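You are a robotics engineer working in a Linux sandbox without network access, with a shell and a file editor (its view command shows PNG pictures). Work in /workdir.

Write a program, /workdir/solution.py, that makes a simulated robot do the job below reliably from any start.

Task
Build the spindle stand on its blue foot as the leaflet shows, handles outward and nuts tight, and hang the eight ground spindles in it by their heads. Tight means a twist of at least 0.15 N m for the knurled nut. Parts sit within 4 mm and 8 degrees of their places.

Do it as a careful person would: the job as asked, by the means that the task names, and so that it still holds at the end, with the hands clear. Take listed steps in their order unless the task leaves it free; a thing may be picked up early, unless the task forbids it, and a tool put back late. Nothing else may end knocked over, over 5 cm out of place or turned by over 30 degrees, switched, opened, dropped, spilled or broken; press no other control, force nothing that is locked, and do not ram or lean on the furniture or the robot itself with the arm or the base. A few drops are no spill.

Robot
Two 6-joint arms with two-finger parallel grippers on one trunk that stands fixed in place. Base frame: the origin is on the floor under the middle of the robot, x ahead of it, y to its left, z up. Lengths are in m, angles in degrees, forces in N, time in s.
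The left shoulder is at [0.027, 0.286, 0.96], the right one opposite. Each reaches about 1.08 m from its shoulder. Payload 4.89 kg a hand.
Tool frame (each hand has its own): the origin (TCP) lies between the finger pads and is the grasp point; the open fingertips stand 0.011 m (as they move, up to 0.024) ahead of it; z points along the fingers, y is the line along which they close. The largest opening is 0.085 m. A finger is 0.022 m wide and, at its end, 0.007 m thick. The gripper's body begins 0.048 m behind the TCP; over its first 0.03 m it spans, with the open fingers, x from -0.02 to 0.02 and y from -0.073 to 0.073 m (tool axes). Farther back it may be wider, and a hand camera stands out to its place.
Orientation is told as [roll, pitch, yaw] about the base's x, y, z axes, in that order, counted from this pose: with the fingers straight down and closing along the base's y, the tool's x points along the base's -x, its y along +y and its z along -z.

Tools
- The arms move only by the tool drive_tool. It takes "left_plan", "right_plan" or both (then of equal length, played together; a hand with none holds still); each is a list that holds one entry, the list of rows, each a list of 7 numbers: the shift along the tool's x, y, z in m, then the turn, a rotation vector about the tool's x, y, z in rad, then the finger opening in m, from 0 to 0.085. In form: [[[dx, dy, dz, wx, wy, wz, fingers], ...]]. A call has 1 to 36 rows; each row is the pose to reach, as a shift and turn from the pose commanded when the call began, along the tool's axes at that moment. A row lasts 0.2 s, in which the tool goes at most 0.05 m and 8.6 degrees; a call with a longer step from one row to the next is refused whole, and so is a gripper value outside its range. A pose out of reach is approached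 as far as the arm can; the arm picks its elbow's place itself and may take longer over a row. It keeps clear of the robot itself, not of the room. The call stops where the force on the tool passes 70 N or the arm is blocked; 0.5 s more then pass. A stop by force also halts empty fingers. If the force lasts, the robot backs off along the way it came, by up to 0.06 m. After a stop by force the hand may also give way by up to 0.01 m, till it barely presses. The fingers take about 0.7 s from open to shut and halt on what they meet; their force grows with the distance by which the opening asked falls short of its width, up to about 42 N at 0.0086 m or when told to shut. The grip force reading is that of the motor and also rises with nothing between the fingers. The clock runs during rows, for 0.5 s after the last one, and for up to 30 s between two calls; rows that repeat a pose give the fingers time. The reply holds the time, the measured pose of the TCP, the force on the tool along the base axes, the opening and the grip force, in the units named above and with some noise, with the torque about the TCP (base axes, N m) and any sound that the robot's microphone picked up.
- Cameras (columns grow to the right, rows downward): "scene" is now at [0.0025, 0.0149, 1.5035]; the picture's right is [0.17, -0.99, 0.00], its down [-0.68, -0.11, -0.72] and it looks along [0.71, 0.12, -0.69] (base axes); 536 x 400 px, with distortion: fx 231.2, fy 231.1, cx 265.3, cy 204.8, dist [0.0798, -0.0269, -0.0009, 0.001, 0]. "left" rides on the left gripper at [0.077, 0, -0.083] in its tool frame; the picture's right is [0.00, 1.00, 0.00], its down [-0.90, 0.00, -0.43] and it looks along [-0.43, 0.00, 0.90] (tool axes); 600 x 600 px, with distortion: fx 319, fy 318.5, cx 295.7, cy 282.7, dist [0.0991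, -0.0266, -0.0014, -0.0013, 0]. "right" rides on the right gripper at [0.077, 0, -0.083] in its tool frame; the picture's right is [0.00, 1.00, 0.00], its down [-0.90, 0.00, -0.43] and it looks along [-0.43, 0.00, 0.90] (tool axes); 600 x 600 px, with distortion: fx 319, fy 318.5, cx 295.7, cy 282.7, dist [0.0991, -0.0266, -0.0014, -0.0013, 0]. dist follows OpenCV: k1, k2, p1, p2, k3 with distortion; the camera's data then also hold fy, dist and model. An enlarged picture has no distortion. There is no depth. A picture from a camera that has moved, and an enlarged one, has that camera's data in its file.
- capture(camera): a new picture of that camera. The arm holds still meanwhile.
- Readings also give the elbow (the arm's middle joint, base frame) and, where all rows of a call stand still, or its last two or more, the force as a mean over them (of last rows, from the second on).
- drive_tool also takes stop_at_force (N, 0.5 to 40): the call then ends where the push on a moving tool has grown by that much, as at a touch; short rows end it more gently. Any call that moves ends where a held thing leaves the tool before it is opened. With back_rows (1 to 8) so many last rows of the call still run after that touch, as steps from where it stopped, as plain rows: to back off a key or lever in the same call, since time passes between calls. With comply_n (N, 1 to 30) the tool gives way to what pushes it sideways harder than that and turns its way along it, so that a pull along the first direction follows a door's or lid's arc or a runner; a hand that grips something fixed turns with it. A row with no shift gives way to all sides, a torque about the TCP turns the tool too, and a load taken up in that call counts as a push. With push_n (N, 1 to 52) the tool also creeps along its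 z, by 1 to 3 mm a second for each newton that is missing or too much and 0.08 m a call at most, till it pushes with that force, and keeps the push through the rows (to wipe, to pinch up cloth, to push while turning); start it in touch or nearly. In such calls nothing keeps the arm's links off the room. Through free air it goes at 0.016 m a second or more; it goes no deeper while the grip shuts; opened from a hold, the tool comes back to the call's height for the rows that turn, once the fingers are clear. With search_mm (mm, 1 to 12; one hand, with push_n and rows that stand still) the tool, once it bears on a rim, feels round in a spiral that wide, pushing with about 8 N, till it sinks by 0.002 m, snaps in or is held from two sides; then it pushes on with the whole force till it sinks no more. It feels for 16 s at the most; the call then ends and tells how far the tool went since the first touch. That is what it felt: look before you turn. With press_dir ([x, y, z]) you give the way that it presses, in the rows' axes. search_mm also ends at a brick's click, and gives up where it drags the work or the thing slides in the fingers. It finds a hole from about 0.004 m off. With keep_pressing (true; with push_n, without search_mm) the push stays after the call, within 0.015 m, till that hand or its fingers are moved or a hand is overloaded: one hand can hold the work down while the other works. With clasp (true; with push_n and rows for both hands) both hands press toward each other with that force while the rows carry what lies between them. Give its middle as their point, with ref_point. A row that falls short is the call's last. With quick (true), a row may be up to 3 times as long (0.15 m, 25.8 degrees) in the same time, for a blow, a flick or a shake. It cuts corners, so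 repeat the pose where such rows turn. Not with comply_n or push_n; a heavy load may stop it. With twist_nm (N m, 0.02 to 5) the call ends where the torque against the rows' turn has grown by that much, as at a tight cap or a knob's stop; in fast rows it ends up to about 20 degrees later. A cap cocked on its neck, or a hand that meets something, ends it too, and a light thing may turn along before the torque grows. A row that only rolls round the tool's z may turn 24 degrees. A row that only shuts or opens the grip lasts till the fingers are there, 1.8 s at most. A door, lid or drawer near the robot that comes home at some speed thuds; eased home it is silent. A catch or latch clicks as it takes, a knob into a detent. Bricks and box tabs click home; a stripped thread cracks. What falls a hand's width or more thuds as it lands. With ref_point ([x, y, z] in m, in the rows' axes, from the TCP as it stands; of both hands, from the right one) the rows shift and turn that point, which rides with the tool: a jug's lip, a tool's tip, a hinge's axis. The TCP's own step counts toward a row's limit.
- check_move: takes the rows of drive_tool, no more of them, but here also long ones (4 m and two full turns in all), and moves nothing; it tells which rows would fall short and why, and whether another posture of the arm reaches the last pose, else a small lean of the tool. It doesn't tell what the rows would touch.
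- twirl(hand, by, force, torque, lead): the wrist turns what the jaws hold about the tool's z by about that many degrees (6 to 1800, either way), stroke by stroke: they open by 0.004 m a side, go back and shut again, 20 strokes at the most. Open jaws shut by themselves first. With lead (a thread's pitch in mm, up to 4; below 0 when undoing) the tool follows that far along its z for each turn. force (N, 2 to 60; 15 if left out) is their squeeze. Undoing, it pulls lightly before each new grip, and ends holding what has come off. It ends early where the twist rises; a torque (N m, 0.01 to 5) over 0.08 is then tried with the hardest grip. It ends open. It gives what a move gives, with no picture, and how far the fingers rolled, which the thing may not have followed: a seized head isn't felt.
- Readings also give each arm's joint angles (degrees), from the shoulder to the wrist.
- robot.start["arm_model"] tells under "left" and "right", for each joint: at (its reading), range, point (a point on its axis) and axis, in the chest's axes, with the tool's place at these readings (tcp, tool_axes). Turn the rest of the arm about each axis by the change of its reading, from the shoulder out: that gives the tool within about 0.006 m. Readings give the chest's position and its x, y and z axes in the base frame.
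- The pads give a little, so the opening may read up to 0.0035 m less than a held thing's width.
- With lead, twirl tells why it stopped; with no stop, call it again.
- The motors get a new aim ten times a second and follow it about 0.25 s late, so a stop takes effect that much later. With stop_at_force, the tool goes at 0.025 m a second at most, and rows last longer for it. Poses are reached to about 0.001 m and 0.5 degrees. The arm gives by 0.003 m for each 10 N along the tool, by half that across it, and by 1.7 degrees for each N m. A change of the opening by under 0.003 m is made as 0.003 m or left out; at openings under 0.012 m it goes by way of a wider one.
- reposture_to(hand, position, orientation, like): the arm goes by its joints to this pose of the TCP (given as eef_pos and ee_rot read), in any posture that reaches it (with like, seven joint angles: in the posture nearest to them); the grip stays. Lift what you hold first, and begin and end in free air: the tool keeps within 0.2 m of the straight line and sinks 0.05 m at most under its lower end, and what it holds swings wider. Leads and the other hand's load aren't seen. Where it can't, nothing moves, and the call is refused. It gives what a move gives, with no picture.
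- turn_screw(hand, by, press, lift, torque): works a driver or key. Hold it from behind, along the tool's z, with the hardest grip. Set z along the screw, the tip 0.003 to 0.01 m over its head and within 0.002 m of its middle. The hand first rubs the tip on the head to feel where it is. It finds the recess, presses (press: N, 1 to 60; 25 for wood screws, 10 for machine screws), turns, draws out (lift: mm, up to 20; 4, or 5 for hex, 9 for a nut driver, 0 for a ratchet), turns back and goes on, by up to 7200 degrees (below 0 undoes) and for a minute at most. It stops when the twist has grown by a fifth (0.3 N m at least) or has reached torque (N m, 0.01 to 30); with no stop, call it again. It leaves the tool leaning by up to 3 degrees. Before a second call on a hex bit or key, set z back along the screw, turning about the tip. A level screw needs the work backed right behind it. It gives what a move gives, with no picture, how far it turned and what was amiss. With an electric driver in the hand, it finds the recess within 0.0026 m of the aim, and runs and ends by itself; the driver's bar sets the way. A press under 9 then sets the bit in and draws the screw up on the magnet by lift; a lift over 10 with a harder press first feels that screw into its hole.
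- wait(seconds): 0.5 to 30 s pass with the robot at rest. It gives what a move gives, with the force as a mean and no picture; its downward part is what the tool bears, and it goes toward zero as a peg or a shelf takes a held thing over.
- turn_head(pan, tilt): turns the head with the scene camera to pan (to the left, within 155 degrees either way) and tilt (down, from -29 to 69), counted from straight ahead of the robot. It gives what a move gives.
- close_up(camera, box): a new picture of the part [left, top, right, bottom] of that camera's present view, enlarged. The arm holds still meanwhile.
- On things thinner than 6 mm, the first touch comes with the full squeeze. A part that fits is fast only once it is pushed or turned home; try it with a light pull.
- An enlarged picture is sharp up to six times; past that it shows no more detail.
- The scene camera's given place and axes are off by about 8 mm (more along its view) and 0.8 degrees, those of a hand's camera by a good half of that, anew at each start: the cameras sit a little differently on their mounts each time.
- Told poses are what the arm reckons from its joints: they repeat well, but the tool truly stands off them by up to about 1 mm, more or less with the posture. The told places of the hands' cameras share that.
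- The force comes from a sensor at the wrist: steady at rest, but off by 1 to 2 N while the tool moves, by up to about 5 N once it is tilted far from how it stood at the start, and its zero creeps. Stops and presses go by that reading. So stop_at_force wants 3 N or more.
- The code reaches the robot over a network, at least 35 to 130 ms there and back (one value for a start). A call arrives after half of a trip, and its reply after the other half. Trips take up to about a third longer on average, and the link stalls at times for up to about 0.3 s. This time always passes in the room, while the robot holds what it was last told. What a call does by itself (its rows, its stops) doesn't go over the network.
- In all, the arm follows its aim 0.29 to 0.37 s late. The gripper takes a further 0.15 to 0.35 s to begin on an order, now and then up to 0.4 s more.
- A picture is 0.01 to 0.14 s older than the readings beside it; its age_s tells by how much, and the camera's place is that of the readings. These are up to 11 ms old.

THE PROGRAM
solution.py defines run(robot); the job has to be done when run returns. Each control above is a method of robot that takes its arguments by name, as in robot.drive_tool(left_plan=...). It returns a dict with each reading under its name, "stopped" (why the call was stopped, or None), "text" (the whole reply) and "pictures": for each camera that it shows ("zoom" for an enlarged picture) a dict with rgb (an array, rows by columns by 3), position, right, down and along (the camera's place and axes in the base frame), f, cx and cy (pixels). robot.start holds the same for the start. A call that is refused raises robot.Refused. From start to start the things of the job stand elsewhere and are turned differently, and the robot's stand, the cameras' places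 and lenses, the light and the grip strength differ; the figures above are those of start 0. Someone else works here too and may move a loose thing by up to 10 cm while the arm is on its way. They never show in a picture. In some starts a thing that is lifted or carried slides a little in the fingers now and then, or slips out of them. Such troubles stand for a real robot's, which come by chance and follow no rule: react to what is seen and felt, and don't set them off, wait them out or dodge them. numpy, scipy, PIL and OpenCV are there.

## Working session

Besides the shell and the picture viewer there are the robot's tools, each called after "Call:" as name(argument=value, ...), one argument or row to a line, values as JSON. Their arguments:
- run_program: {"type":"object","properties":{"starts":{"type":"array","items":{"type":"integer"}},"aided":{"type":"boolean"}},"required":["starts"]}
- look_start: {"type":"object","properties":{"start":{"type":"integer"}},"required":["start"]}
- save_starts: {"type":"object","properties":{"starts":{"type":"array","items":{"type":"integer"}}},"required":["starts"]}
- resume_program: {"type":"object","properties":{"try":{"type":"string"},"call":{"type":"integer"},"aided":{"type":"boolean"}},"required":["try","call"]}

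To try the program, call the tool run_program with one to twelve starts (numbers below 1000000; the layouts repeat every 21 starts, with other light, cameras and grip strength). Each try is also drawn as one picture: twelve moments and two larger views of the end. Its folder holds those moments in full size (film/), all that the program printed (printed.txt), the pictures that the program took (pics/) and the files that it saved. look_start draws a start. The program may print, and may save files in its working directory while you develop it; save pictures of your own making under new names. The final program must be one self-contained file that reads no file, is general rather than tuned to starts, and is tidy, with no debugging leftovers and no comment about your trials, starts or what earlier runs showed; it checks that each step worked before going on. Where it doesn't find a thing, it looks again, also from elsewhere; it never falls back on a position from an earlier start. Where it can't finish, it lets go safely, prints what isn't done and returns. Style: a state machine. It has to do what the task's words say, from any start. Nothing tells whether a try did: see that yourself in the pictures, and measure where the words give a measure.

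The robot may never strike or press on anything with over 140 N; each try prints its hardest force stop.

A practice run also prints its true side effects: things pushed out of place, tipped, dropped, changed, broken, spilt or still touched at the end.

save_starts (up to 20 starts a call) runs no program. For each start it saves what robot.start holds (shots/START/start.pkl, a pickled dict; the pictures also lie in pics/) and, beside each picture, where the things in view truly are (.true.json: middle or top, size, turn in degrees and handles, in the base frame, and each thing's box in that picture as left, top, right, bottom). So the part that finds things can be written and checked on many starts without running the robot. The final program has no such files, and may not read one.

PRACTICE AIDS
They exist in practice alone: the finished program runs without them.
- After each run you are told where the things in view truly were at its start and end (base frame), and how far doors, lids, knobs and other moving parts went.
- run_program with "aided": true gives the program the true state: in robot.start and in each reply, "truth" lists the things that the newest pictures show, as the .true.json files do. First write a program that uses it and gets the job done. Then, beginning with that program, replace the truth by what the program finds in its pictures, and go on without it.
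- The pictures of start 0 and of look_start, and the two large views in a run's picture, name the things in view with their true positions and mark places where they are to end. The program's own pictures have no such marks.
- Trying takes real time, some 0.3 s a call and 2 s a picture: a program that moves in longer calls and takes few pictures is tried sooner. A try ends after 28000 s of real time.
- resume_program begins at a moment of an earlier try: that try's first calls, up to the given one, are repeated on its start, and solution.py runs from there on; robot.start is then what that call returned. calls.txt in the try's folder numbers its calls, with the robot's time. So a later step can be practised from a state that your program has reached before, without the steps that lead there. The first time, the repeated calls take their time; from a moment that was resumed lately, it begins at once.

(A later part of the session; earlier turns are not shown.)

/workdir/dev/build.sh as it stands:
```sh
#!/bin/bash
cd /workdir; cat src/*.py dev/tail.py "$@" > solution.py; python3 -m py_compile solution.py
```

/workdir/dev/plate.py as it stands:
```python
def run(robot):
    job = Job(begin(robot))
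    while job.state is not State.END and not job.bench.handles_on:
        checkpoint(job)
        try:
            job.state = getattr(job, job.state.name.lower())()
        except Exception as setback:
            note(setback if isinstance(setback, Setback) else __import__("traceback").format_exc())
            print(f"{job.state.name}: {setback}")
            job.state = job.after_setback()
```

```bash
cd /workdir && cat src/50_bench.py | sed -n 1,345p; cat src/60_foot.py; cat dev/tail.py
```

```text
# ---------------------------------------------------------------- the workplace

TRAVEL, LOW_TRAVEL, LOADED_SHIFT = 0.25, 0.055, 0.026
FROM_THE_FRONT = ((0, 0, 1.0), (25, 30, 1.15), (25, -30, 1.15))
FROM_LOW_DOWN = ((55, 0, 1.0),)
FROM_ALL_ROUND = ((20, 80, 1.0), (-20, 0, 1.0), (20, 0, 1.0), (20, -80, 1.0))
TABLE_TINTS = (0.02, -0.2)
NEAREST_BENCH, RACK_TO_FRONT, EDGE_BERTH = 0.42, 0.2, 0.025
PARKED = {"left": Pose([0.52, 0.48, 1.1], tool_axes()), "right": Pose([0.48, -0.42, 1.08], tool_axes())}


def distances(points, boxes):
    """How far each point is from the nearest of some boxes, each a pose and half sizes."""
    least = np.full(np.shape(points)[:-1], np.inf)
    for box, half in boxes:
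        outside = np.maximum(np.abs(box.inverse()(points)) - half, 0)
        least = np.minimum(least, np.sqrt((outside * outside).sum(-1)))
    return least


def room(poses, width, boxes):
    """For each pose of a hand, its least distance from the boxes."""
    centres, radii = hand_balls(width)
    return (distances(np.array([pose(centres) for pose in poses]), boxes) - radii).min(1)


class Bench:
    """What is known of the workplace, and ways to look at it and to move about in it."""

    def __init__(self, robot):
        self.link = Link(robot)
        self.left, self.right = Arm(self.link, "left"), Arm(self.link, "right")
        self.stand = self.rack = self.rails = None
        self.front = NEAREST_BENCH
        self.standing_legs, self.loose_nuts, self.false_nuts = [], [], []
        self.racked_spindles = list(range(len(SPINDLE_SLOTS)))
        self.legs_in, self.handles_on, self.nuts_on, self.nuts_tight, self.spindles_in = [], [], [], [], []
        self.plate_on = False

    @property
    def top(self):
        return self.left.top

    # -- room

    def tall_things(self):
        leg = (0.007, 0.007, LEG_LENGTH / 2)
        boxes = [(pose @ Pose(Z * LEG_LENGTH / 2), leg) for pose in self.standing_legs]
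        if self.rack is not None:
            boxes.append((self.rack @ Pose([0.29, 0.0, 0.1]), (0.05, 0.18, 0.12)))
        if self.stand is not None:
            parts = [(corner - 0.015 * Z, (0.012, 0.012, 0.015)) for corner in CORNERS]
            parts += [(CORNERS[k] + 0.05 * Z, leg) for k in self.legs_in]
            # The room under the plate and the handles counts as taken: a hand could not rise from there.
            parts += [(0.068 * Z, (0.108, 0.064, 0.038))] * self.plate_on
            parts += [([x * end, 0, 0.073], half) for end in self.handles_on
                      for x, half in ((0.095, (0.009, 0.062, 0.043)), (0.12, (0.013, 0.034, 0.043)))]
            parts += [(CORNERS[k] + 0.124 * Z, (0.011, 0.011, 0.008)) for k in self.nuts_on]
            parts += [(HOLES[k] + 0.064 * Z, (0.006, 0.006, SPINDLE_LENGTH / 2)) for k in self.spindles_in]
            boxes += [(self.stand @ Pose(middle), half) for middle, half in parts]
        return boxes

    def all_things(self, arm):
        """The tall things and the low ones, at the heights at which this arm sees them."""
        def relief(pose, base, blocks):
            frame = Pose(at_height(pose.p, arm.top + base), pose.R)
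            return [(frame @ Pose([x, y, 0]), (a, b, height)) for x, y, a, b, height in blocks]

        boxes = self.tall_things() + [(Pose([self.front + 0.5, 0, arm.top - 0.1]), (0.5, 2.0, 0.1))]
        if self.stand is not None:
            boxes += relief(self.stand, 0, FOOT_RELIEF)
        if self.rails is not None:
            boxes += relief(self.rails, 0, RAILS_RELIEF)
        if self.rack is not None:
            boxes += relief(self.rack, 0, [(*RACK_BOARD[0], BOARD_HEIGHT)]) + relief(self.rack, BOARD_HEIGHT, RACK_RELIEF)
            rack = Pose(at_height(self.rack.p, arm.top + BOARD_HEIGHT), self.rack.R)
            boxes += [(rack @ SPINDLE_SLOTS[k] @ Pose(Z * SPINDLE_LENGTH / 2), (0.005, 0.005, SPINDLE_LENGTH / 2))
                      for k in self.racked_spindles]
            neighbour = Pose([rack.p[0] + 0.16, rack.p[1] - 0.68, arm.top - 0.1])
            boxes.append((neighbour, (0.5, 0.5, 0.1)))
        return boxes

    def other(self, arm):
        return self.right if arm is self.left else self.left

    def arms_for(self, place):
        """Both arms, first the one that works at a place: the right one at the rack, the left one at the stand."""
        return (self.left, self.right) if self.rack.inverse()(place)[1] > 0.22 else (self.right, self.left)

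    def allows(self, arm, *poses):
        """Whether the arm reaches these poses with its links clear of everything."""
        for pose in poses:
            q = arm.posture(pose)
            if q is None or distances(arm.links(q), self.all_things(arm)).min() < LINK_RADIUS + 0.01:
                return False
        return True

    def gaps(self, arm, postures):
        """For each posture, how far the arm and its load are from all things and from the other arm."""
        centres, radii = arm.balls(postures)
        (others,), their_radii = self.other(arm).balls([self.other(arm).joints])
        apart = [(cdist(own, others) - their_radii).min(1) for own in centres]
        over_plate = [(self.stand @ Pose(0.117 * Z), (0.108, 0.064, 0.018))] if self.plate_on else []
        return (np.minimum(distances(centres, self.all_things(arm) + over_plate), apart) - radii).min(1)

    def climb(self, arm, q, height):
        """Postures from q up to a height, drawing back where the reach or the room needs it."""
        way, gap = [q], self.gaps(arm, [q])[0]
        while len(way) < 30:
            pose = arm.forward(way[-1])[0]
            if pose.p[2] >= height:
                break
            back, out = unit(level(arm.base - pose.p)), -pose.R[:, 2]
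            compass = [about(Z, angle) @ back for angle in (0, 45, -45, 90, -90, 135, -135, 180)]
            for direction in (Z, Z + 0.5 * back, Z + out, out, *(rise * Z + aside for rise in (1, 0.3) for aside in compass)):
                q = arm.solve(pose.shifted(0.02 * unit(direction)), way[-1])
                if q is not None and arm.strain(q) <= arm.strain(way[-1]):
                    wider = self.gaps(arm, [q])[0]
                    if wider >= min(gap, 0.02) - 0.002:
                        way, gap = way + [q], wider
                        break
            else:
                break
        return way

    def route(self, arm, start, end):
        """Three runs of postures from one posture to another: up, across by the joints, and down."""
        for height in self.top + TRAVEL + np.arange(0, 0.21, 0.05):
            up, down = self.climb(arm, start, height), self.climb(arm, end, height)[::-1]
            count = int(np.degrees(np.abs(down[0] - up[-1]) * [2, 2, 2, 1, 1, 0.7]).max()) + 2
            across = np.linspace(up[-1], down[0], count)
            gaps = self.gaps(arm, [*across[::3], across[-1]])
            if gaps.min() >= max(min(0.03, gaps[0] - 0.003, gaps[-1] - 0.003), 0.012):
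                return up, across, down
        raise Setback(f"there is no free way for the {arm.side} arm")

    def low_route(self, arm, start, end):
        """Three runs of postures for a load: up, straight across no higher than is needed, and down; or None."""
        first, last = arm.forward(start)[0], arm.forward(end)[0]
        count = int(max(norm(level(last.p - first.p)) / 0.012, np.degrees(np.abs(end - start)).max() / 2.5)) + 2
        run, guides = 0.012 * np.arange(count), np.linspace(start, end, count)
        line = [Pose(level(p), arm.forward(q)[0].R) for p, q in zip(np.linspace(first.p, last.p, count), guides)]
        at_start, at_end = np.minimum(self.gaps(arm, [start, end]) - 0.002, 0.02)
        needs = np.minimum(np.minimum(at_start + 0.25 * run, 0.018 + 0.25 * run[::-1]), 0.025)

        def posture(k, z, need):
            q = arm.solve(line[k].shifted(z * Z), guides[k])
            easy = q is not None and arm.strain(q) <= max(arm.strain(start), 0.03)
            return q if easy and self.gaps(arm, [q])[0] >= need else None

        outline = np.vstack([hand_balls(arm.width)[0], arm.load])
        heights = np.max([first.p[2] - run, last.p[2] - run[::-1],
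                          [self.top + LOW_TRAVEL - pose(outline)[:, 2].min() for pose in line]], axis=0)
        for k in [*range(count), *reversed(range(count)), *range(count)]:
            z = next((z for z in heights[k] + np.arange(0, 0.25, 0.008) if posture(k, z, needs[k]) is not None), None)
            if z is None:
                return None
            heights = np.maximum(heights, z - np.abs(run - run[k]))
        runs = [[posture(0, z, at_start) for z in np.arange(first.p[2], heights[0] + 0.004, 0.008)],
                [posture(k, z, need) for k, (z, need) in enumerate(zip(heights, needs))],
                [posture(-1, z, at_end) for z in np.arange(last.p[2], heights[-1] + 0.004, 0.008)[::-1]]]
        return None if any(q is None for run in runs for q in run) else runs

    def go(self, arm, goal, opening=None):
        """Travel to a pose through free air; slowly and low over the bench with a part in the hand."""
        if opening is not None:
            arm.opening = opening
        loaded = arm.opening == 0
        step = LOADED_SHIFT if loaded else ROW_SHIFT
        if norm(level(goal.p - arm.pose.p)) < 0.03 and turn_between(goal, arm.pose) < 10:
            return arm.move(goal, step)
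        start, end = arm.solve(arm.pose, arm.joints), arm.posture(goal)
        start = arm.joints if start is None else start
        if end is None:
            raise Setback(f"the {arm.side} arm cannot reach its goal")
        rows = []
        for run in (loaded and self.low_route(arm, start, end)) or self.route(arm, start, end):
            if len(run) > 1:
                rows += rows[-1:] + thinned([arm.forward(q)[0] for q in run], step)
        arm.fly(rows[:-1] + [goal])

    def park(self, arm):
        if norm(arm.pose.p - PARKED[arm.side].p) > 0.02:
            self.go(arm, PARKED[arm.side])

    def call_up(self, arm):
        """Make way for one arm by parking the other."""
        self.park(self.other(arm))
        return arm

    def clear(self, arm, keep_hold=False):
        """Let go, unless told to keep hold, and rise straight up out of the work."""
        if arm.opening == 0 and not keep_hold:
            arm.grip(min(arm.width + 0.012, FULL_OPEN))
        if arm.pose.R[2, 2] > -0.6 and not keep_hold:
            arm.shift(-0.04 * arm.pose.R[:, 2], stop_at_force=15)
        way = self.climb(arm, arm.joints, self.top + TRAVEL)
        if len(way) > 1:
            told = arm.forward(way[0])[0].inverse() @ arm.pose
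            arm.play([arm.forward(q)[0] @ told for q in way[1:]], stop_at_force=20)

    def stand_aside(self, arm):
        """Take a part in the left hand up and out of the other hand's view of the stand."""
        here = arm.pose
        self.go(arm, Pose([min(here.p[0], 0.64), self.stand.p[1] + 0.28, self.top + TRAVEL + 0.06], here.R))

    def put_down(self, arm):
        """Lower what the hand still holds onto the bench beside the stand, and let go."""
        if arm.opening == 0 and arm.width > 0.003:
            self.clear(arm, keep_hold=True)
            spot = self.stand.p + [0.02, 0.27, 0] if arm is self.left else self.rack([0, -0.22, 0])
            self.go(arm, Pose(at_height(spot, self.top + TRAVEL), arm.pose.R))
            arm.shift(-TRAVEL * Z, stop_at_force=6)
            arm.grip(arm.width + 0.015)

    def vantage(self, arm, target, distance, lean=0, turn=0, roll=0):
        """A free pose within reach from which the arm's camera sees the target, or None."""
        for farther, more in product((1.0, 1.2, 1.45), range(0, 61, 10)):
            axes = tool_axes(arm.bearing(target) + turn, min(lean + more, 60), roll)
            pose = viewpoint(target, distance * farther, axes)
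            if room([pose], FULL_OPEN, self.all_things(arm))[0] > 0.025 and self.allows(arm, pose):
                return pose
        return None

    def visit(self, arm, target, distance, opening=FULL_OPEN, **how):
        """Take the arm's camera to where it sees a place."""
        pose = self.vantage(arm, target, distance, **how)
        if pose is None:
            raise Setback(f"the {arm.side} camera cannot get a view of the place")
        self.go(arm, pose, 0 if arm.opening == 0 else opening)

    def view(self, arm, target, distance, **how):
        self.visit(arm, target, distance, **how)
        return arm.look()

    def views(self, arm, target, distance, sides=FROM_THE_FRONT):
        """Pictures of a place from one side after another, for as long as they are asked for."""
        for lean, turn, farther in sides:
            if self.vantage(arm, target, distance * farther, lean, turn) is not None:
                yield self.view(arm, target, distance * farther, lean=lean, turn=turn)

    # -- the stand

    def foot_in(self, view, near, half):
        """The foot's pose as one picture shows it, or None."""
        centre = at_height(near, self.top + 0.012)
        pose, score = find_flat([view], is_blue, FOOT_BOXES, centre, half, 0.004, np.arange(-180, 0, 3), 0.02)
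        if score < 0.4:
            return None
        yaw = pose.yaw if self.stand is None else self.stand.yaw + wrap(pose.yaw - self.stand.yaw, 180)
        pose = Pose(at_height(pose.p, self.top + FOOT_HEIGHT), about(Z, yaw))
        pose = scan([view], foot_outline(self.legs_in), pose, 0.012, 3, 0.0 if self.legs_in else 0.018)
        pose, share = follow([view], foot_with(self.legs_in), pose, 0, 0, leeway(0.004, 0.004, 0.006, 1, 1, 2))
        note("foot", pose.p, pose.yaw, score, share)
        return pose if share > 0.45 else None

    def balance(self, arm, view, foot):
        """Take a camera's colour cast from the bare table round the foot."""
        plan = Plan(at_height(foot.p, self.top), 0.2, 0.004)
        colours, seen = plan.colours(view)
        beyond = (np.abs(foot.inverse()(plan.points))[..., :2] - [0.125, 0.08]).max(-1)
        red, blue, _ = tints(colours[seen & (beyond > 0.012) & (beyond < 0.035)])
        if len(red) > 100:
            cast = np.clip([np.median(red), np.median(blue)] - np.array(TABLE_TINTS), -0.3, 0.3)
            change = np.exp([-cast[0], 0, -cast[1]], dtype=np.float32)
            arm.gains, view.image = arm.gains * change, view.image * change

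    def find_foot(self):
        """Look for the foot all over the bench."""
        for place in ([0.76, 0.17], [0.72, 0.4], [0.72, -0.05]):
            target = np.array([*place, self.top])
            for view in self.views(self.left, target, 0.42):
                foot = self.foot_in(view, target, 0.45)
                if foot is not None:
                    self.stand = Pose(at_height(foot.p, self.top + FOOT_HEIGHT), about(Z, foot.yaw))
                    self.balance(self.left, view, foot)
                    return
        raise Setback("the foot was not found")

    def calibrate(self, arm):
        """Find how the arm's camera truly sits on it, from views of the foot; returns the foot's pose."""
< truncated lines 284-289 >
            if foot is not None:
                views.append(view)
                poses.append(foot)
        if len(views) < 4:
            raise Setback("too few pictures showed the foot")
        mount, foot, misfit = calibrate(views, poses, foot_with([]))
        note("calibrated", arm.side, len(views), mount[:3] * 1e3, np.degrees(mount[3:]), foot.p, foot.yaw, misfit)
        if misfit > 0.0009:
            raise Setback("the foot did not stay in one place")
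        self.balance(arm, views[1], foot)
        arm.mount, arm.top = mount, foot.p[2] - FOOT_HEIGHT
        return Pose(foot.p, about(Z, foot.yaw))

    def follow_plate(self, view, reach=0.006):
        """Measure the stand again by the plate that lies on it."""
        guess, shape = self.stand @ Pose(PLATE_TOP * Z), plate_with(self.handles_on, self.spindles_in)
        plate, share = follow([view], shape, guess, reach, 1, leeway(0.002, 0.002, yaw=0.4))
        note("stand by plate", (plate.p - guess.p) * 1e3, plate.yaw - guess.yaw, share)
        if share < 0.4:
            raise Setback("the stand is no longer where it was")
        self.stand = plate @ Pose(-PLATE_TOP * Z)

    # -- the rack

    def find_rack(self):
        """Look for the board that holds the legs and the spindles; a finer measurement stays if it agrees."""
        target = at_height(self.stand.p - [0.02, 0.3, 0] if self.rack is None else self.rack.p, self.top + BOARD_HEIGHT)
        for view in self.views(self.right, target, 0.4):
            if self.rack is None:
                self.balance(self.right, view, self.stand)
            rack, score = find_flat([view], is_wood, RACK_BOARD, target, 0.36, 0.004, np.arange(-30, 31, 2), 0.02)
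            note("rack", rack.p, rack.yaw, score)
            if score > 0.45:
                if self.rack is None or norm(rack.p - self.rack.p) > 0.012 or turn_between(rack, self.rack) > 4:
                    self.rack = rack
                return
        raise Setback("the rack was not found")

    def find_front(self):
        """See how far the dark floor shows before the bench; the arms may use that room, less a berth."""
        plan = Plan(np.array([self.rack.p[0] - RACK_TO_FRONT + 0.15, self.stand.p[1], self.top]), 0.15, 0.003)
        for view in self.views(self.left, plan.points[15, 50], 0.33):
            colours, seen = plan.colours(view)
            brightness, columns = colours.mean(-1), seen[:35].all(0)
            if columns.sum() > 30:
                floor = brightness[:, columns] < 0.6 * np.percentile(brightness[seen], 80)
                depth = np.percentile(floor.argmin(0), 20) * plan.cell
                note("edge", plan.points[0, 0, 0] + depth, columns.sum())
                self.front = plan.points[0, 0, 0] + np.clip(depth - EDGE_BERTH, 0, 0.055)
                return

    def follow_rack(self, view):
        """Measure the rack again with the right camera; returns whether the picture bore it out."""
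        guess = Pose(at_height(self.rack.p, self.right.top + BOARD_HEIGHT), self.rack.R)
        rack, share = follow([view], block_shape, guess, 0.012, 2, leeway(0.002, 0.002, yaw=1))
        note("rack by block", (rack.p - guess.p) * 1e3, rack.yaw - guess.yaw, share)


# ---------------------------------------------------------------- step 1: the foot


def ease_of_building(bench, stand):
    """In how many ways, up to three, the left hand can lower the plate on a stand; none if it cannot work above it."""
    above = [Pose(stand(place), tool_axes(stand.yaw + 90)) for place in [*(CORNERS + 0.2 * Z), *(HOLES + 0.29 * Z)]]
    ways = [[Pose(stand([aside, -0.07, PLATE_TOP + up]), tool_axes(stand.yaw + 90, 90, 90)) for up in (-0.005, 0.035)]
            for aside in (0.0, 0.03, -0.03, 0.05, -0.05)]
    return bench.left.reaches(*above) * min(sum(bench.allows(bench.left, *way) for way in ways), 3)


def ease_around(bench, goal):
    """The same, summed over a pose and the poses a little to either side of it at which the foot may end."""
    return sum(ease_of_building(bench, Pose(goal.p + side * np.array([0.012, -0.012, 0]), about(Z, goal.yaw + 4 * side)))
               for side in (-1, 0, 1))


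def place_for_foot(bench, views):
    """A free spot to turn the foot on, and the pose between the boards in which to build on it."""
    def taken(rgb):
        red, blue, _ = tints(rgb)
        return is_wood(rgb) | is_green(rgb) | is_yellow(rgb) | ((blue > 0.1) & (red > -0.15))

    plan = Plan(at_height(bench.rack([0, 0.3, 0]), bench.top + BOARD_HEIGHT), 0.32, 0.004)
    under_foot = (np.abs(bench.stand.inverse()(plan.points))[..., :2] < [0.135, 0.09]).all(-1)
    filled = ((plan.votes(views, taken) > 0) & ~under_foot).astype(np.uint8)
    filled = cv2.morphologyEx(filled, cv2.MORPH_OPEN, np.ones((3, 3), np.uint8))
    free = cv2.distanceTransform(1 - filled, cv2.DIST_L2, 5) * plan.cell
    ahead = plan.points[..., 0] - bench.rack.p[0]
    aside = plan.points[..., 1] - plan.points[..., 1].mean()
    worth = np.minimum(free, 0.17) - 0.3 * np.abs(ahead) - 0.05 * np.abs(aside)
    pivot = plan.points.reshape(-1, 3)[worth.argmax()]
    goals = []
    for forward, yaw in sorted(product(np.arange(0.02, 0.1, 0.01), (-90, -82)), key=lambda way: way[0] + 0.003 * way[1]):
        x = min(bench.rack.p[0] - 0.02, 0.72) + forward
        row = np.abs(plan.points[:, 0, 0] - x).argmin()
        y = plan.points[row, (np.minimum(free[row], 0.18) - 0.3 * np.abs(plan.points[row, :, 1] - pivot[1])).argmax(), 1]
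        goals.append(Pose([x, y, bench.stand.p[2]], about(Z, yaw)))
    goal = max(goals, key=lambda goal: ease_around(bench, goal))
    note("goal", goal.p, goal.yaw, ease_around(bench, goal))
    if not ease_of_building(bench, goal):
        raise Setback("there is no place for the foot within reach")
    return at_height(pivot, goal.p[2]), goal


def slide_foot(bench, pivot, goal):
    """Take the foot by a socket and walk it to the goal, turning it on the way at `pivot`.

    The fingers cannot twist it against its friction outright, so it is kept gliding to and fro
    along the line from the socket to its middle, which takes no twist.
    """
    arm, foot = bench.left, bench.stand
    turn = wrap(goal.yaw - foot.yaw, 180)
    if abs(turn) < 20:
        pivot = (foot.p + goal.p) / 2
    stations = [(foot.p, 0.0), (pivot, 0.0), (pivot, turn), (goal.p, turn)]
    way = []
    for (p, a), (q, b) in zip(stations, stations[1:]):
        steps = int(np.ceil(max(norm(q - p) / 0.007, abs(b - a) / 4, 1)))
        way += [Pose(p + (q - p) * t, about(Z, foot.yaw + a + (b - a) * t)) for t in np.arange(1, steps + 1) / steps]

    def merit(hold):
        poses = [pose @ hold for pose in [foot] + way[::-max(len(way) // 5, 1)]]
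        postures = [arm.posture(pose) for pose in poses + [poses[0].shifted(0.08 * Z)]]
        if any(q is None for q in postures) or np.ptp([q[5] for q in postures]) > np.pi:
            return -np.inf
        gap = room([pose.shifted(0.03 * Z) for pose in poses], 0.05, bench.tall_things()).min()
        return min(gap, 0.03) - 0.004 * abs(postures[0][5]) - 0.02 * norm(poses[0].p - arm.base)

    holds = [Pose(corner + 0.007 * Z, tool_axes(head)) for corner in CORNERS for head in (0, 90, 180, 270)]
    hold = max(holds, key=merit)
    if merit(hold) == -np.inf:
        raise Setback("the foot is out of reach")
    bench.go(arm, (foot @ hold).shifted(0.035 * Z), 0.05)
    socket = foot @ Pose(level(hold.p))
    seen, share = follow([arm.look()], socket_shape, socket, 0.006, 0, leeway(0.003, 0.003))
    if share < 0.5:
        raise Setback("the foot is no longer where it was")
    take(arm, (foot @ hold).shifted(seen.p - socket.p), 0.035, 0.024)
    held = foot.inverse() @ arm.pose
    strokes = [pose @ Pose(0.011 * (-1) ** k * unit(level(held.p))) for k, pose in enumerate(way)] + way[-1:]
    stopped = arm.play([pose @ held for pose in strokes for _ in range(2)])
    note("slid", arm.width, arm.reading("wrist_torque"))
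    bench.stand = arm.pose @ held.inverse()
    arm.grip(0.038)
    arm.shift(0.06 * Z)
    if stopped:
        raise Setback(f"the foot did not get all the way: {stopped}")


def measure_foot(bench):
    """Look at the bare foot again; keeps its pose with x to the robot's right."""
    for view in bench.views(bench.left, bench.stand.p, 0.27):
        foot = bench.foot_in(view, bench.stand.p, 0.3)
        if foot is not None:
            foot = refine([view], foot_with([]), Pose(at_height(foot.p, bench.top + FOOT_HEIGHT), about(Z, foot.yaw)),
                          leeway(0.003, 0.003, yaw=2))
            bench.stand = Pose(foot.p, about(Z, wrap(foot.yaw + 90, 180) - 90))
            return
    raise Setback("the foot was lost from view")

# ======== development only
import pickle, os, time as _time
np.set_printoptions(precision=4, suppress=True, linewidth=200)
Arm.force = property(lambda s: s.reading("force"))
class Recorder:
    def __init__(s, robot):
        s._r = robot; s.start = robot.start; s.Refused = robot.Refused; s.n = 0; s.log = []
        s._save('start', {}, robot.start)
    def _save(s, name, kw, r):
        r = dict(r); pics = {}
        for k, p in r.get('pictures', {}).items():
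            p = dict(p); f = f'i{s.n:04d}_{k}.png'; cv2.imwrite(f, p['rgb'][:, :, ::-1]); p['rgb'] = f; pics[k] = p
        r['pictures'] = pics
        with open('rec.pkl', 'ab') as f: pickle.dump((s.n, name, kw, r), f)
    def __getattr__(s, name):
        def f(**kw):
            try: r = getattr(s._r, name)(**kw)
            except s.Refused as e:
                with open('rec.pkl', 'ab') as g: pickle.dump((s.n, 'refused', kw, {'text': str(e)}), g)
                raise
            s.n += 1; s._save(name, kw, r)
            x = extra(r)
            if x and x != 'every row is in reach' and name not in ('close_up', 'twirl') and (not x.startswith('stopped in row') or '|' in x): print(f'   [{s.n} {name}]', x[:400])
            return r
        return f
def extra(r):
    skip = ('stops so far', 'left_', 'right_', 'clock', 'chest', 'head', 'left joints', 'right joints', 'pictures', 'truth', 'taken')
    return ' | '.join(l for l in r['text'].split('\n') if l and not l.startswith(skip))
def info(a, tag=''):
    l = a.link.readings; d = a.side
    print(f"{tag:12s}#{a.link.robot.n} t={l['clock']} p={l[d+'_eef_pos']} r={l[d+'_ee_rot']} F={l[d+'_force']} T={l[d+'_wrist_torque']} w={l[d+'_width']} g={l[d+'_gripper_force']}", 'STOP' if l['stopped'] else '')
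def truth(link, name):
    return [(t['centre'], t['yaw'], t['tilt']) for t in link.readings.get('truth') or [] if name in t['name']]
def records(folder):
    out = []
    with open(f'/workdir/runs/{folder}/rec.pkl', 'rb') as f:
        while True:
            try: out.append(pickle.load(f))
            except EOFError: return out
def with_pics(folder, r):
    r = dict(r); r['pictures'] = {k: dict(p, rgb=cv2.imread(f'/workdir/runs/{folder}/' + p['rgb'])[:, :, ::-1].copy()) for k, p in r['pictures'].items()}
    return r
class Resumed:
    def __init__(s, robot, folder):
        s._r = robot; s.now = robot.start; s.start = with_pics(folder, records(folder)[0][3]); s.Refused = robot.Refused
    def __getattr__(s, n): return getattr(s._r, n)
def resumed(robot, folder, n):
    r = Resumed(robot, folder); rec = Recorder(r); rec.n = n; link = Link(rec); link.readings.update(r.now)
    return link
_rec = None
import builtins as _b
_LOG = None if os.getcwd() == '/workdir' else 'log.txt'
def print(*a, **k):
    if _LOG is None: return _b.print(*a)
    with open(_LOG, 'a') as f: _b.print(*a, file=f)
    if a and isinstance(a[0], str) and (a[0].split(':')[0] in State.__members__ or a[0].startswith('Not done') or 'left the tool' in str(a[-1])): _b.print(f'#{_rec.n}', ' '.join(map(str, a))[:110])
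def note(*a):
    print(f'#{_rec.n if _rec else 0}', *[round(x, 4) if isinstance(x, float) else x for x in a])
def begin(robot):
    global _rec
    _rec = Recorder(robot); return Bench(_rec)
def save(bench, name):
    d = {k: v for k, v in vars(bench).items() if k not in ('link', 'left', 'right')}
    enc = lambda v: ('P', v.p, v.R) if isinstance(v, Pose) else [enc(x) for x in v] if isinstance(v, list) else v
    d = {k: enc(v) for k, v in d.items()}
    pickle.dump((_rec.n, d, [(a.mount, a.gains, a.opening, a.top) for a in (bench.left, bench.right)]), open(f'state_{name}.pkl', 'wb'))
    print('SAVED', name, _rec.n)
def restore(robot, folder, name):
    global _rec
    n, d, arms = pickle.load(open(f'/workdir/runs/{folder}/state_{name}.pkl', 'rb'))
    r = Resumed(robot, folder); _rec = Recorder(r); _rec.n = n; b = Bench(_rec); b.link.readings.update(r.now)
    dec = lambda v: Pose(v[1], v[2]) if isinstance(v, tuple) and len(v) == 3 and isinstance(v[0], str) else [dec(x) for x in v] if isinstance(v, list) else v
    for k, v in d.items():
        if k != 'top': setattr(b, k, dec(v))
    for a, s in zip((b.left, b.right), arms): a.mount, a.gains, a.opening, a.top = (*s, 0.74)[:4]
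    return b
def _enc(v): return ('P', v.p, v.R) if isinstance(v, Pose) else ('S', v.name) if isinstance(v, State) else [_enc(x) for x in v] if isinstance(v, list) else v
def _dec(v):
    if isinstance(v, tuple) and len(v) and isinstance(v[0], str): return Pose(v[1], v[2]) if v[0] == 'P' else State[{'FIND_NUT':'FIND_NUTS'}.get(v[1],v[1])]
    return [_dec(x) for x in v] if isinstance(v, list) else v
_t0 = _time.time()
def checkpoint(job):
    b = job.bench
    d = dict(job={k: _enc(v) for k, v in vars(job).items() if k not in ('bench','turner')}, extra=[(_enc(a.last_grasp), a.load, _enc(a.failed_grasps)) for a in (b.left, b.right)], 
             bench={k: _enc(v) for k, v in vars(b).items() if k not in ('link', 'left', 'right')},
             arms=[(a.mount, a.gains, a.opening, a.top) for a in (b.left, b.right)])
    with open('states.pkl', 'ab') as f: pickle.dump((_rec.n, d), f)
    print(f"== #{_rec.n} {job.state.name} t={b.link.readings['clock']:.0f} real={_time.time()-_t0:.0f} cpu={_time.process_time():.0f}", flush=True)
def states(folder):
    out = []
    with open(f'/workdir/runs/{folder}/states.pkl', 'rb') as f:
        while True:
            try: out.append(pickle.load(f))
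            except EOFError: return out
def load_state(job, folder, n):
    d = [d for k, d in states(folder) if k <= n][-1]; b = job.bench
    for k, v in d['job'].items(): setattr(job, k, _dec(v))
    for k, v in d['bench'].items(): setattr(b, k, _dec(v))
    for a, s in zip((b.left, b.right), d['arms']): a.mount, a.gains, a.opening, a.top = s
    for a, s in zip((b.left, b.right), d.get('extra', [])): a.last_grasp, a.load, a.failed_grasps = _dec(s[0]), s[1], _dec(s[2])
    if 'failures' not in d['job']: job.failures = [job.failed] * job.setbacks
def resume_job(robot, folder, n):
    global _rec
    r = Resumed(robot, folder); _rec = Recorder(r); _rec.n = n; b = Bench(_rec); b.link.readings.update(r.now)
    job = Job(b); load_state(job, folder, n); return job
```

```bash
cd /workdir && cat src/90_job.py
```

```text
# ---------------------------------------------------------------- the state machine

MOST_SETBACKS, MOST_TURNINGS = 7, 4


class State(Enum):
    SURVEY = auto()
    PLACE_FOOT = auto()
    CALIBRATE_RIGHT = auto()
    FETCH_LEG = auto()
    PICK_UP_LEG = auto()
    SEAT_LEG = auto()
    FETCH_PLATE = auto()
    SEAT_PLATE = auto()
    FETCH_HANDLE = auto()
    SEAT_HANDLE = auto()
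    FIND_NUTS = auto()
    MEASURE_NUT = auto()
    TURN_NUT = auto()
    FETCH_NUT = auto()
    SET_NUT = auto()
    TIGHTEN_NUT = auto()
    FETCH_SPINDLE = auto()
    PICK_UP_SPINDLE = auto()
    PASS_SPINDLE = auto()
    HANG_SPINDLE = auto()
    RECOVER = auto()
    INSPECT = auto()
    GIVE_UP = auto()
    FINISH = auto()
    END = auto()


# The states that begin with a part in a hand: which hand, and how wide the part is there.
CARRYING = {State.SEAT_LEG: ("left", LEG_SIDE), State.SEAT_PLATE: ("left", PLATE_THICKNESS),
            State.SEAT_HANDLE: ("left", BAR_WIDTH), State.SET_NUT: ("left", NUT_WIDTH),
            State.PASS_SPINDLE: ("right", SHANK_WIDTH), State.HANG_SPINDLE: ("left", HEAD_WIDTH)}


class Job:
    """Each state is a method that does one step, checks it, and returns the next state."""

    def __init__(self, bench):
        self.bench = bench
        self.state = State.SURVEY
        self.failures, self.turnings = [], 0
        self.least_lacking = np.inf
        self.foot_placed = self.right_calibrated = self.legs_found = False
        self.held = self.end = self.nut = None

    def run(self):
        while self.state is not State.END:
            checkpoint(self)
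            try:
                self.state = getattr(self, self.state.name.lower())()
            except Exception as setback:
                note(setback if isinstance(setback, Setback) else __import__("traceback").format_exc())
                print(f"{self.state.name}: {setback}")
                self.state = self.after_setback()

    def after_setback(self):
        if self.state in (State.GIVE_UP, State.FINISH):
            return State.END
        self.failures.append(self.failures[-1] if self.state is State.RECOVER else self.state)
        self.turnings = 0
        return State.RECOVER if len(self.failures) <= MOST_SETBACKS else State.GIVE_UP

    def left_to_do(self):
        """The steps in the leaflet's order, each with its first state and how many parts it still lacks."""
        bench = self.bench
        return [(State.PLACE_FOOT, "foot", int(not self.foot_placed)),
                (State.FETCH_LEG, "leg", len(CORNERS) - len(bench.legs_in)),
                (State.FETCH_PLATE, "plate", int(not bench.plate_on)),
                (State.FETCH_HANDLE, "handle", len(HANDLE_ENDS) - len(bench.handles_on)),
                (State.TIGHTEN_NUT, "tightening", len(bench.nuts_on) - len(bench.nuts_tight)),
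                (State.FIND_NUTS, "nut", len(CORNERS) - len(bench.nuts_on)),
                (State.FETCH_SPINDLE, "spindle", len(HOLES) - len(bench.spindles_in))]

    def next_step(self):
        steps = [(state, count) for state, _, count in self.left_to_do() if count]
        lacking = sum(count for _, count in steps)
        if lacking < self.least_lacking:
            self.least_lacking, self.failures, self.turnings = lacking, [], 0
            self.bench.left.failed_grasps, self.bench.right.failed_grasps = [], []
        if self.foot_placed and not self.right_calibrated:
            return State.CALIBRATE_RIGHT
        return steps[0][0] if steps else State.INSPECT

    def count_turning(self, name):
        self.turnings += 1
        if self.turnings > MOST_TURNINGS:
            raise Setback(f"the {name} would not come to lie as it should")

    # -- getting ready

    def survey(self):
        bench = self.bench
        bench.call_up(bench.left)
        bench.find_foot()
        bench.call_up(bench.right)
        bench.find_rack()
        bench.front = bench.rack.p[0] - RACK_TO_FRONT
        bench.standing_legs = [bench.rack @ slot for slot in LEG_SLOTS]
        bench.stand = bench.calibrate(bench.call_up(bench.left))
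        bench.find_front()
        return self.next_step()

    def place_foot(self):
        bench = self.bench
        bench.call_up(bench.left)
        measure_foot(bench)
        pivot, goal = place_for_foot(bench, [bench.view(bench.left, bench.stand(-FOOT_HEIGHT * Z) - 0.03 * X, 0.45)])
        for _ in range(4):
            near = norm(bench.stand.p - goal.p) < 0.012 and abs(wrap(bench.stand.yaw - goal.yaw)) < 6
            if near and ease_of_building(bench, bench.stand):
                self.foot_placed = True
                return self.next_step()
            slide_foot(bench, pivot, goal)
            measure_foot(bench)
        raise Setback("the foot would not go to its place")

    def calibrate_right(self):
        self.bench.calibrate(self.bench.call_up(self.bench.right))
        self.right_calibrated = True
        return self.next_step()

    # -- the leaflet's steps

    def fetch_leg(self):
        bench = self.bench
        bench.call_up(bench.left)
        if not self.legs_found:
            find_legs(bench)
            self.legs_found = True
            if len(bench.standing_legs) + len(bench.legs_in) < len(CORNERS):
                return State.PICK_UP_LEG
        if not bench.standing_legs:
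            raise Setback("no leg was found")
        self.held = fetch_leg(bench)
        return State.SEAT_LEG

    def pick_up_leg(self):
        """Take a leg that lies about; where it lies badly, lay it down elsewhere first."""
        leg = find_rod(self.bench, LEG)
        if leg is None:
            return State.FETCH_LEG
        self.held = fetch_lying_leg(self.bench, leg)
        if self.held is not None:
            return State.SEAT_LEG
        self.count_turning("leg")
        move_rod(self.bench, LEG, leg)
        return State.PICK_UP_LEG

    def seat_leg(self):
        corner = first_missing(range(len(CORNERS)), self.bench.legs_in)
        seat_leg(self.bench, self.held, corner)
        self.bench.legs_in.append(corner)
        return self.next_step()

    def fetch_plate(self):
        """Take the plate; where it lies too low for that, lay it back on its rails first."""
        self.bench.call_up(self.bench.left)
        plate = find_plate(self.bench)
        self.held = fetch_plate(self.bench, plate)
        if self.held is not None:
            return State.SEAT_PLATE
        self.count_turning("plate")
        move_plate(self.bench, plate)
        return State.FETCH_PLATE

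    def seat_plate(self):
        seat_plate(self.bench, self.held)
        self.bench.plate_on = True
        return self.next_step()

    def fetch_handle(self):
        self.bench.call_up(self.bench.left)
        self.held, self.end = fetch_handle(self.bench)
        return State.SEAT_HANDLE

    def seat_handle(self):
        seat_handle(self.bench, self.held, self.end)
        self.bench.handles_on.append(self.end)
        return self.next_step()

    def find_nuts(self):
        survey_nuts(self.bench)
        self.bench.loose_nuts.sort(key=lambda nut: nut.p[1])
        return State.MEASURE_NUT

    def measure_nut(self):
        """Measure the next nut, and turn it first unless it can be taken as it stands; other brass is passed over."""
        bench = self.bench
        if not bench.loose_nuts:
            raise Setback("no nut could be made out")
        near = bench.loose_nuts.pop().p
        self.nut = next(filter(None, (measure_nut(bench, arm, near) for arm in bench.arms_for(near))), None)
        if self.nut is None:
            bench.false_nuts.append(Pose(near))
            return State.MEASURE_NUT
        upright = standing_flat(bench, self.nut)
        if upright is None or screwing_grasp(bench, upright) is None:
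            return State.TURN_NUT
        self.nut = upright
        return State.FETCH_NUT

    def turn_nut(self):
        self.count_turning("nut")
        self.bench.loose_nuts.append(Pose(turn_nut(self.bench, self.nut)))
        return State.MEASURE_NUT

    def fetch_nut(self):
        self.bench.call_up(self.bench.left)
        self.held = fetch_nut(self.bench, self.nut)
        return State.SET_NUT

    def set_nut(self):
        corner = first_missing(range(len(CORNERS)), self.bench.nuts_on)
        set_nut(self.bench, self.held, corner)
        self.bench.nuts_on.append(corner)
        return State.TIGHTEN_NUT

    def tighten_nut(self):
        corner = first_missing(self.bench.nuts_on[::-1], self.bench.nuts_tight)
        tighten_nut(self.bench, corner)
        self.bench.nuts_tight.append(corner)
        return self.next_step()

    def fetch_spindle(self):
        bench = self.bench
        bench.go(bench.left, Pose(bench.stand([-0.02, -0.05, 0.3]), tool_axes()))
        find_spindles(bench)
        astray = len(bench.racked_spindles) + len(bench.spindles_in) < len(HOLES)
        # After setbacks, a spindle that lies about and the next one in the rack are tried by turns.
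        if not bench.racked_spindles or astray and len(self.failures) % 2:
            return State.PICK_UP_SPINDLE
        self.held = fetch_spindle(bench)
        return State.PASS_SPINDLE

    def pick_up_spindle(self):
        """Take a spindle that lies about; where it lies badly, lay it into the rack first."""
        spindle = find_rod(self.bench, SPINDLE)
        if spindle is None:
            raise Setback("a spindle was not found")
        self.held = fetch_lying_spindle(self.bench, spindle)
        if self.held is not None:
            return State.PASS_SPINDLE
        self.count_turning("spindle")
        move_rod(self.bench, SPINDLE, spindle)
        return State.FETCH_SPINDLE

    def pass_spindle(self):
        self.held = pass_spindle(self.bench, self.held)
        return State.HANG_SPINDLE

    def hang_spindle(self):
        hole = first_missing(range(len(HOLES)), self.bench.spindles_in)
        hang_spindle(self.bench, self.held, hole)
        self.bench.spindles_in.append(hole)
        return self.next_step()

    # -- checks, setbacks and the end

    def inspect(self):
        """Look the finished stand over."""
        review_stand(self.bench, self.bench.call_up(self.bench.left))
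        if self.next_step() is not State.INSPECT:
            raise Setback("a part is not in its place")
        return State.FINISH

    def empty_hand(self, arm):
        """Lay down what a hand carries: a leg or a spindle where it can be taken again, else where it came from."""
        bench, failed = self.bench, self.failures[-1]
        if arm.opening or arm.width < 0.003 or failed in (State.PLACE_FOOT, State.TIGHTEN_NUT):
            return
        if norm(arm.pose.p - arm.last_grasp.p) > 0.01:
            bench.clear(arm, keep_hold=True)
            rod = {State.SEAT_LEG: LEG, State.HANG_SPINDLE: SPINDLE}.get(failed)
            try:
                set_down(bench, arm, resting_pose(bench, arm, rod, self.held) if rod else arm.last_grasp)
            except Setback:
                bench.put_down(arm)

    def free_hands(self, carrier=None):
        """Raise both hands out of the work, an open one first and out of the way; only the carrier keeps its part."""
        first, second = sorted((self.bench.left, self.bench.right), key=lambda arm: arm.opening == 0)
        for arm in (first, second):
            if arm is not carrier:
                self.empty_hand(arm)
            self.bench.clear(arm, keep_hold=arm is carrier)
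            if arm is first and second.opening == 0 and norm(first.pose.p - second.pose.p) < 0.35:
                self.bench.park(first)

    def recover(self):
        """Get the hands clear, look at the stand again, and go on from what is found."""
        bench, failed, self.legs_found = self.bench, self.failures[-1], False
        side, width = CARRYING.get(failed, (None, 0.0))
        carrier = getattr(bench, side) if side and holds(getattr(bench, side), width) else None
        if self.failures.count(failed) % 2 == 0:
            carrier = None
        self.free_hands(carrier)
        if failed is State.SURVEY:
            return State.SURVEY
        if not self.right_calibrated:
            bench.call_up(bench.left)
            measure_foot(bench)
            return State.PLACE_FOOT
        if carrier is None:
            bench.call_up(bench.right)
            bench.find_rack()
            review_stand(bench, bench.call_up(bench.left))
            return self.next_step()
        if carrier is bench.left:
            bench.stand_aside(carrier)
            locate_stand(bench, bench.right)
            bench.park(bench.right)
        return failed

    def give_up(self):
        print("Not done:", ", ".join(f"{count} x {name}" for _, name, count in self.left_to_do() if count) or "the last check")
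        self.free_hands()
        return State.FINISH

    def finish(self):
        for arm in (self.bench.left, self.bench.right):
            self.bench.clear(arm)
            self.bench.park(arm)
        return State.END


def run(robot):
    Job(Bench(robot)).run()
```

```bash
cd /workdir && dev/build.sh dev/plate.py && echo built
```

```text
built
```

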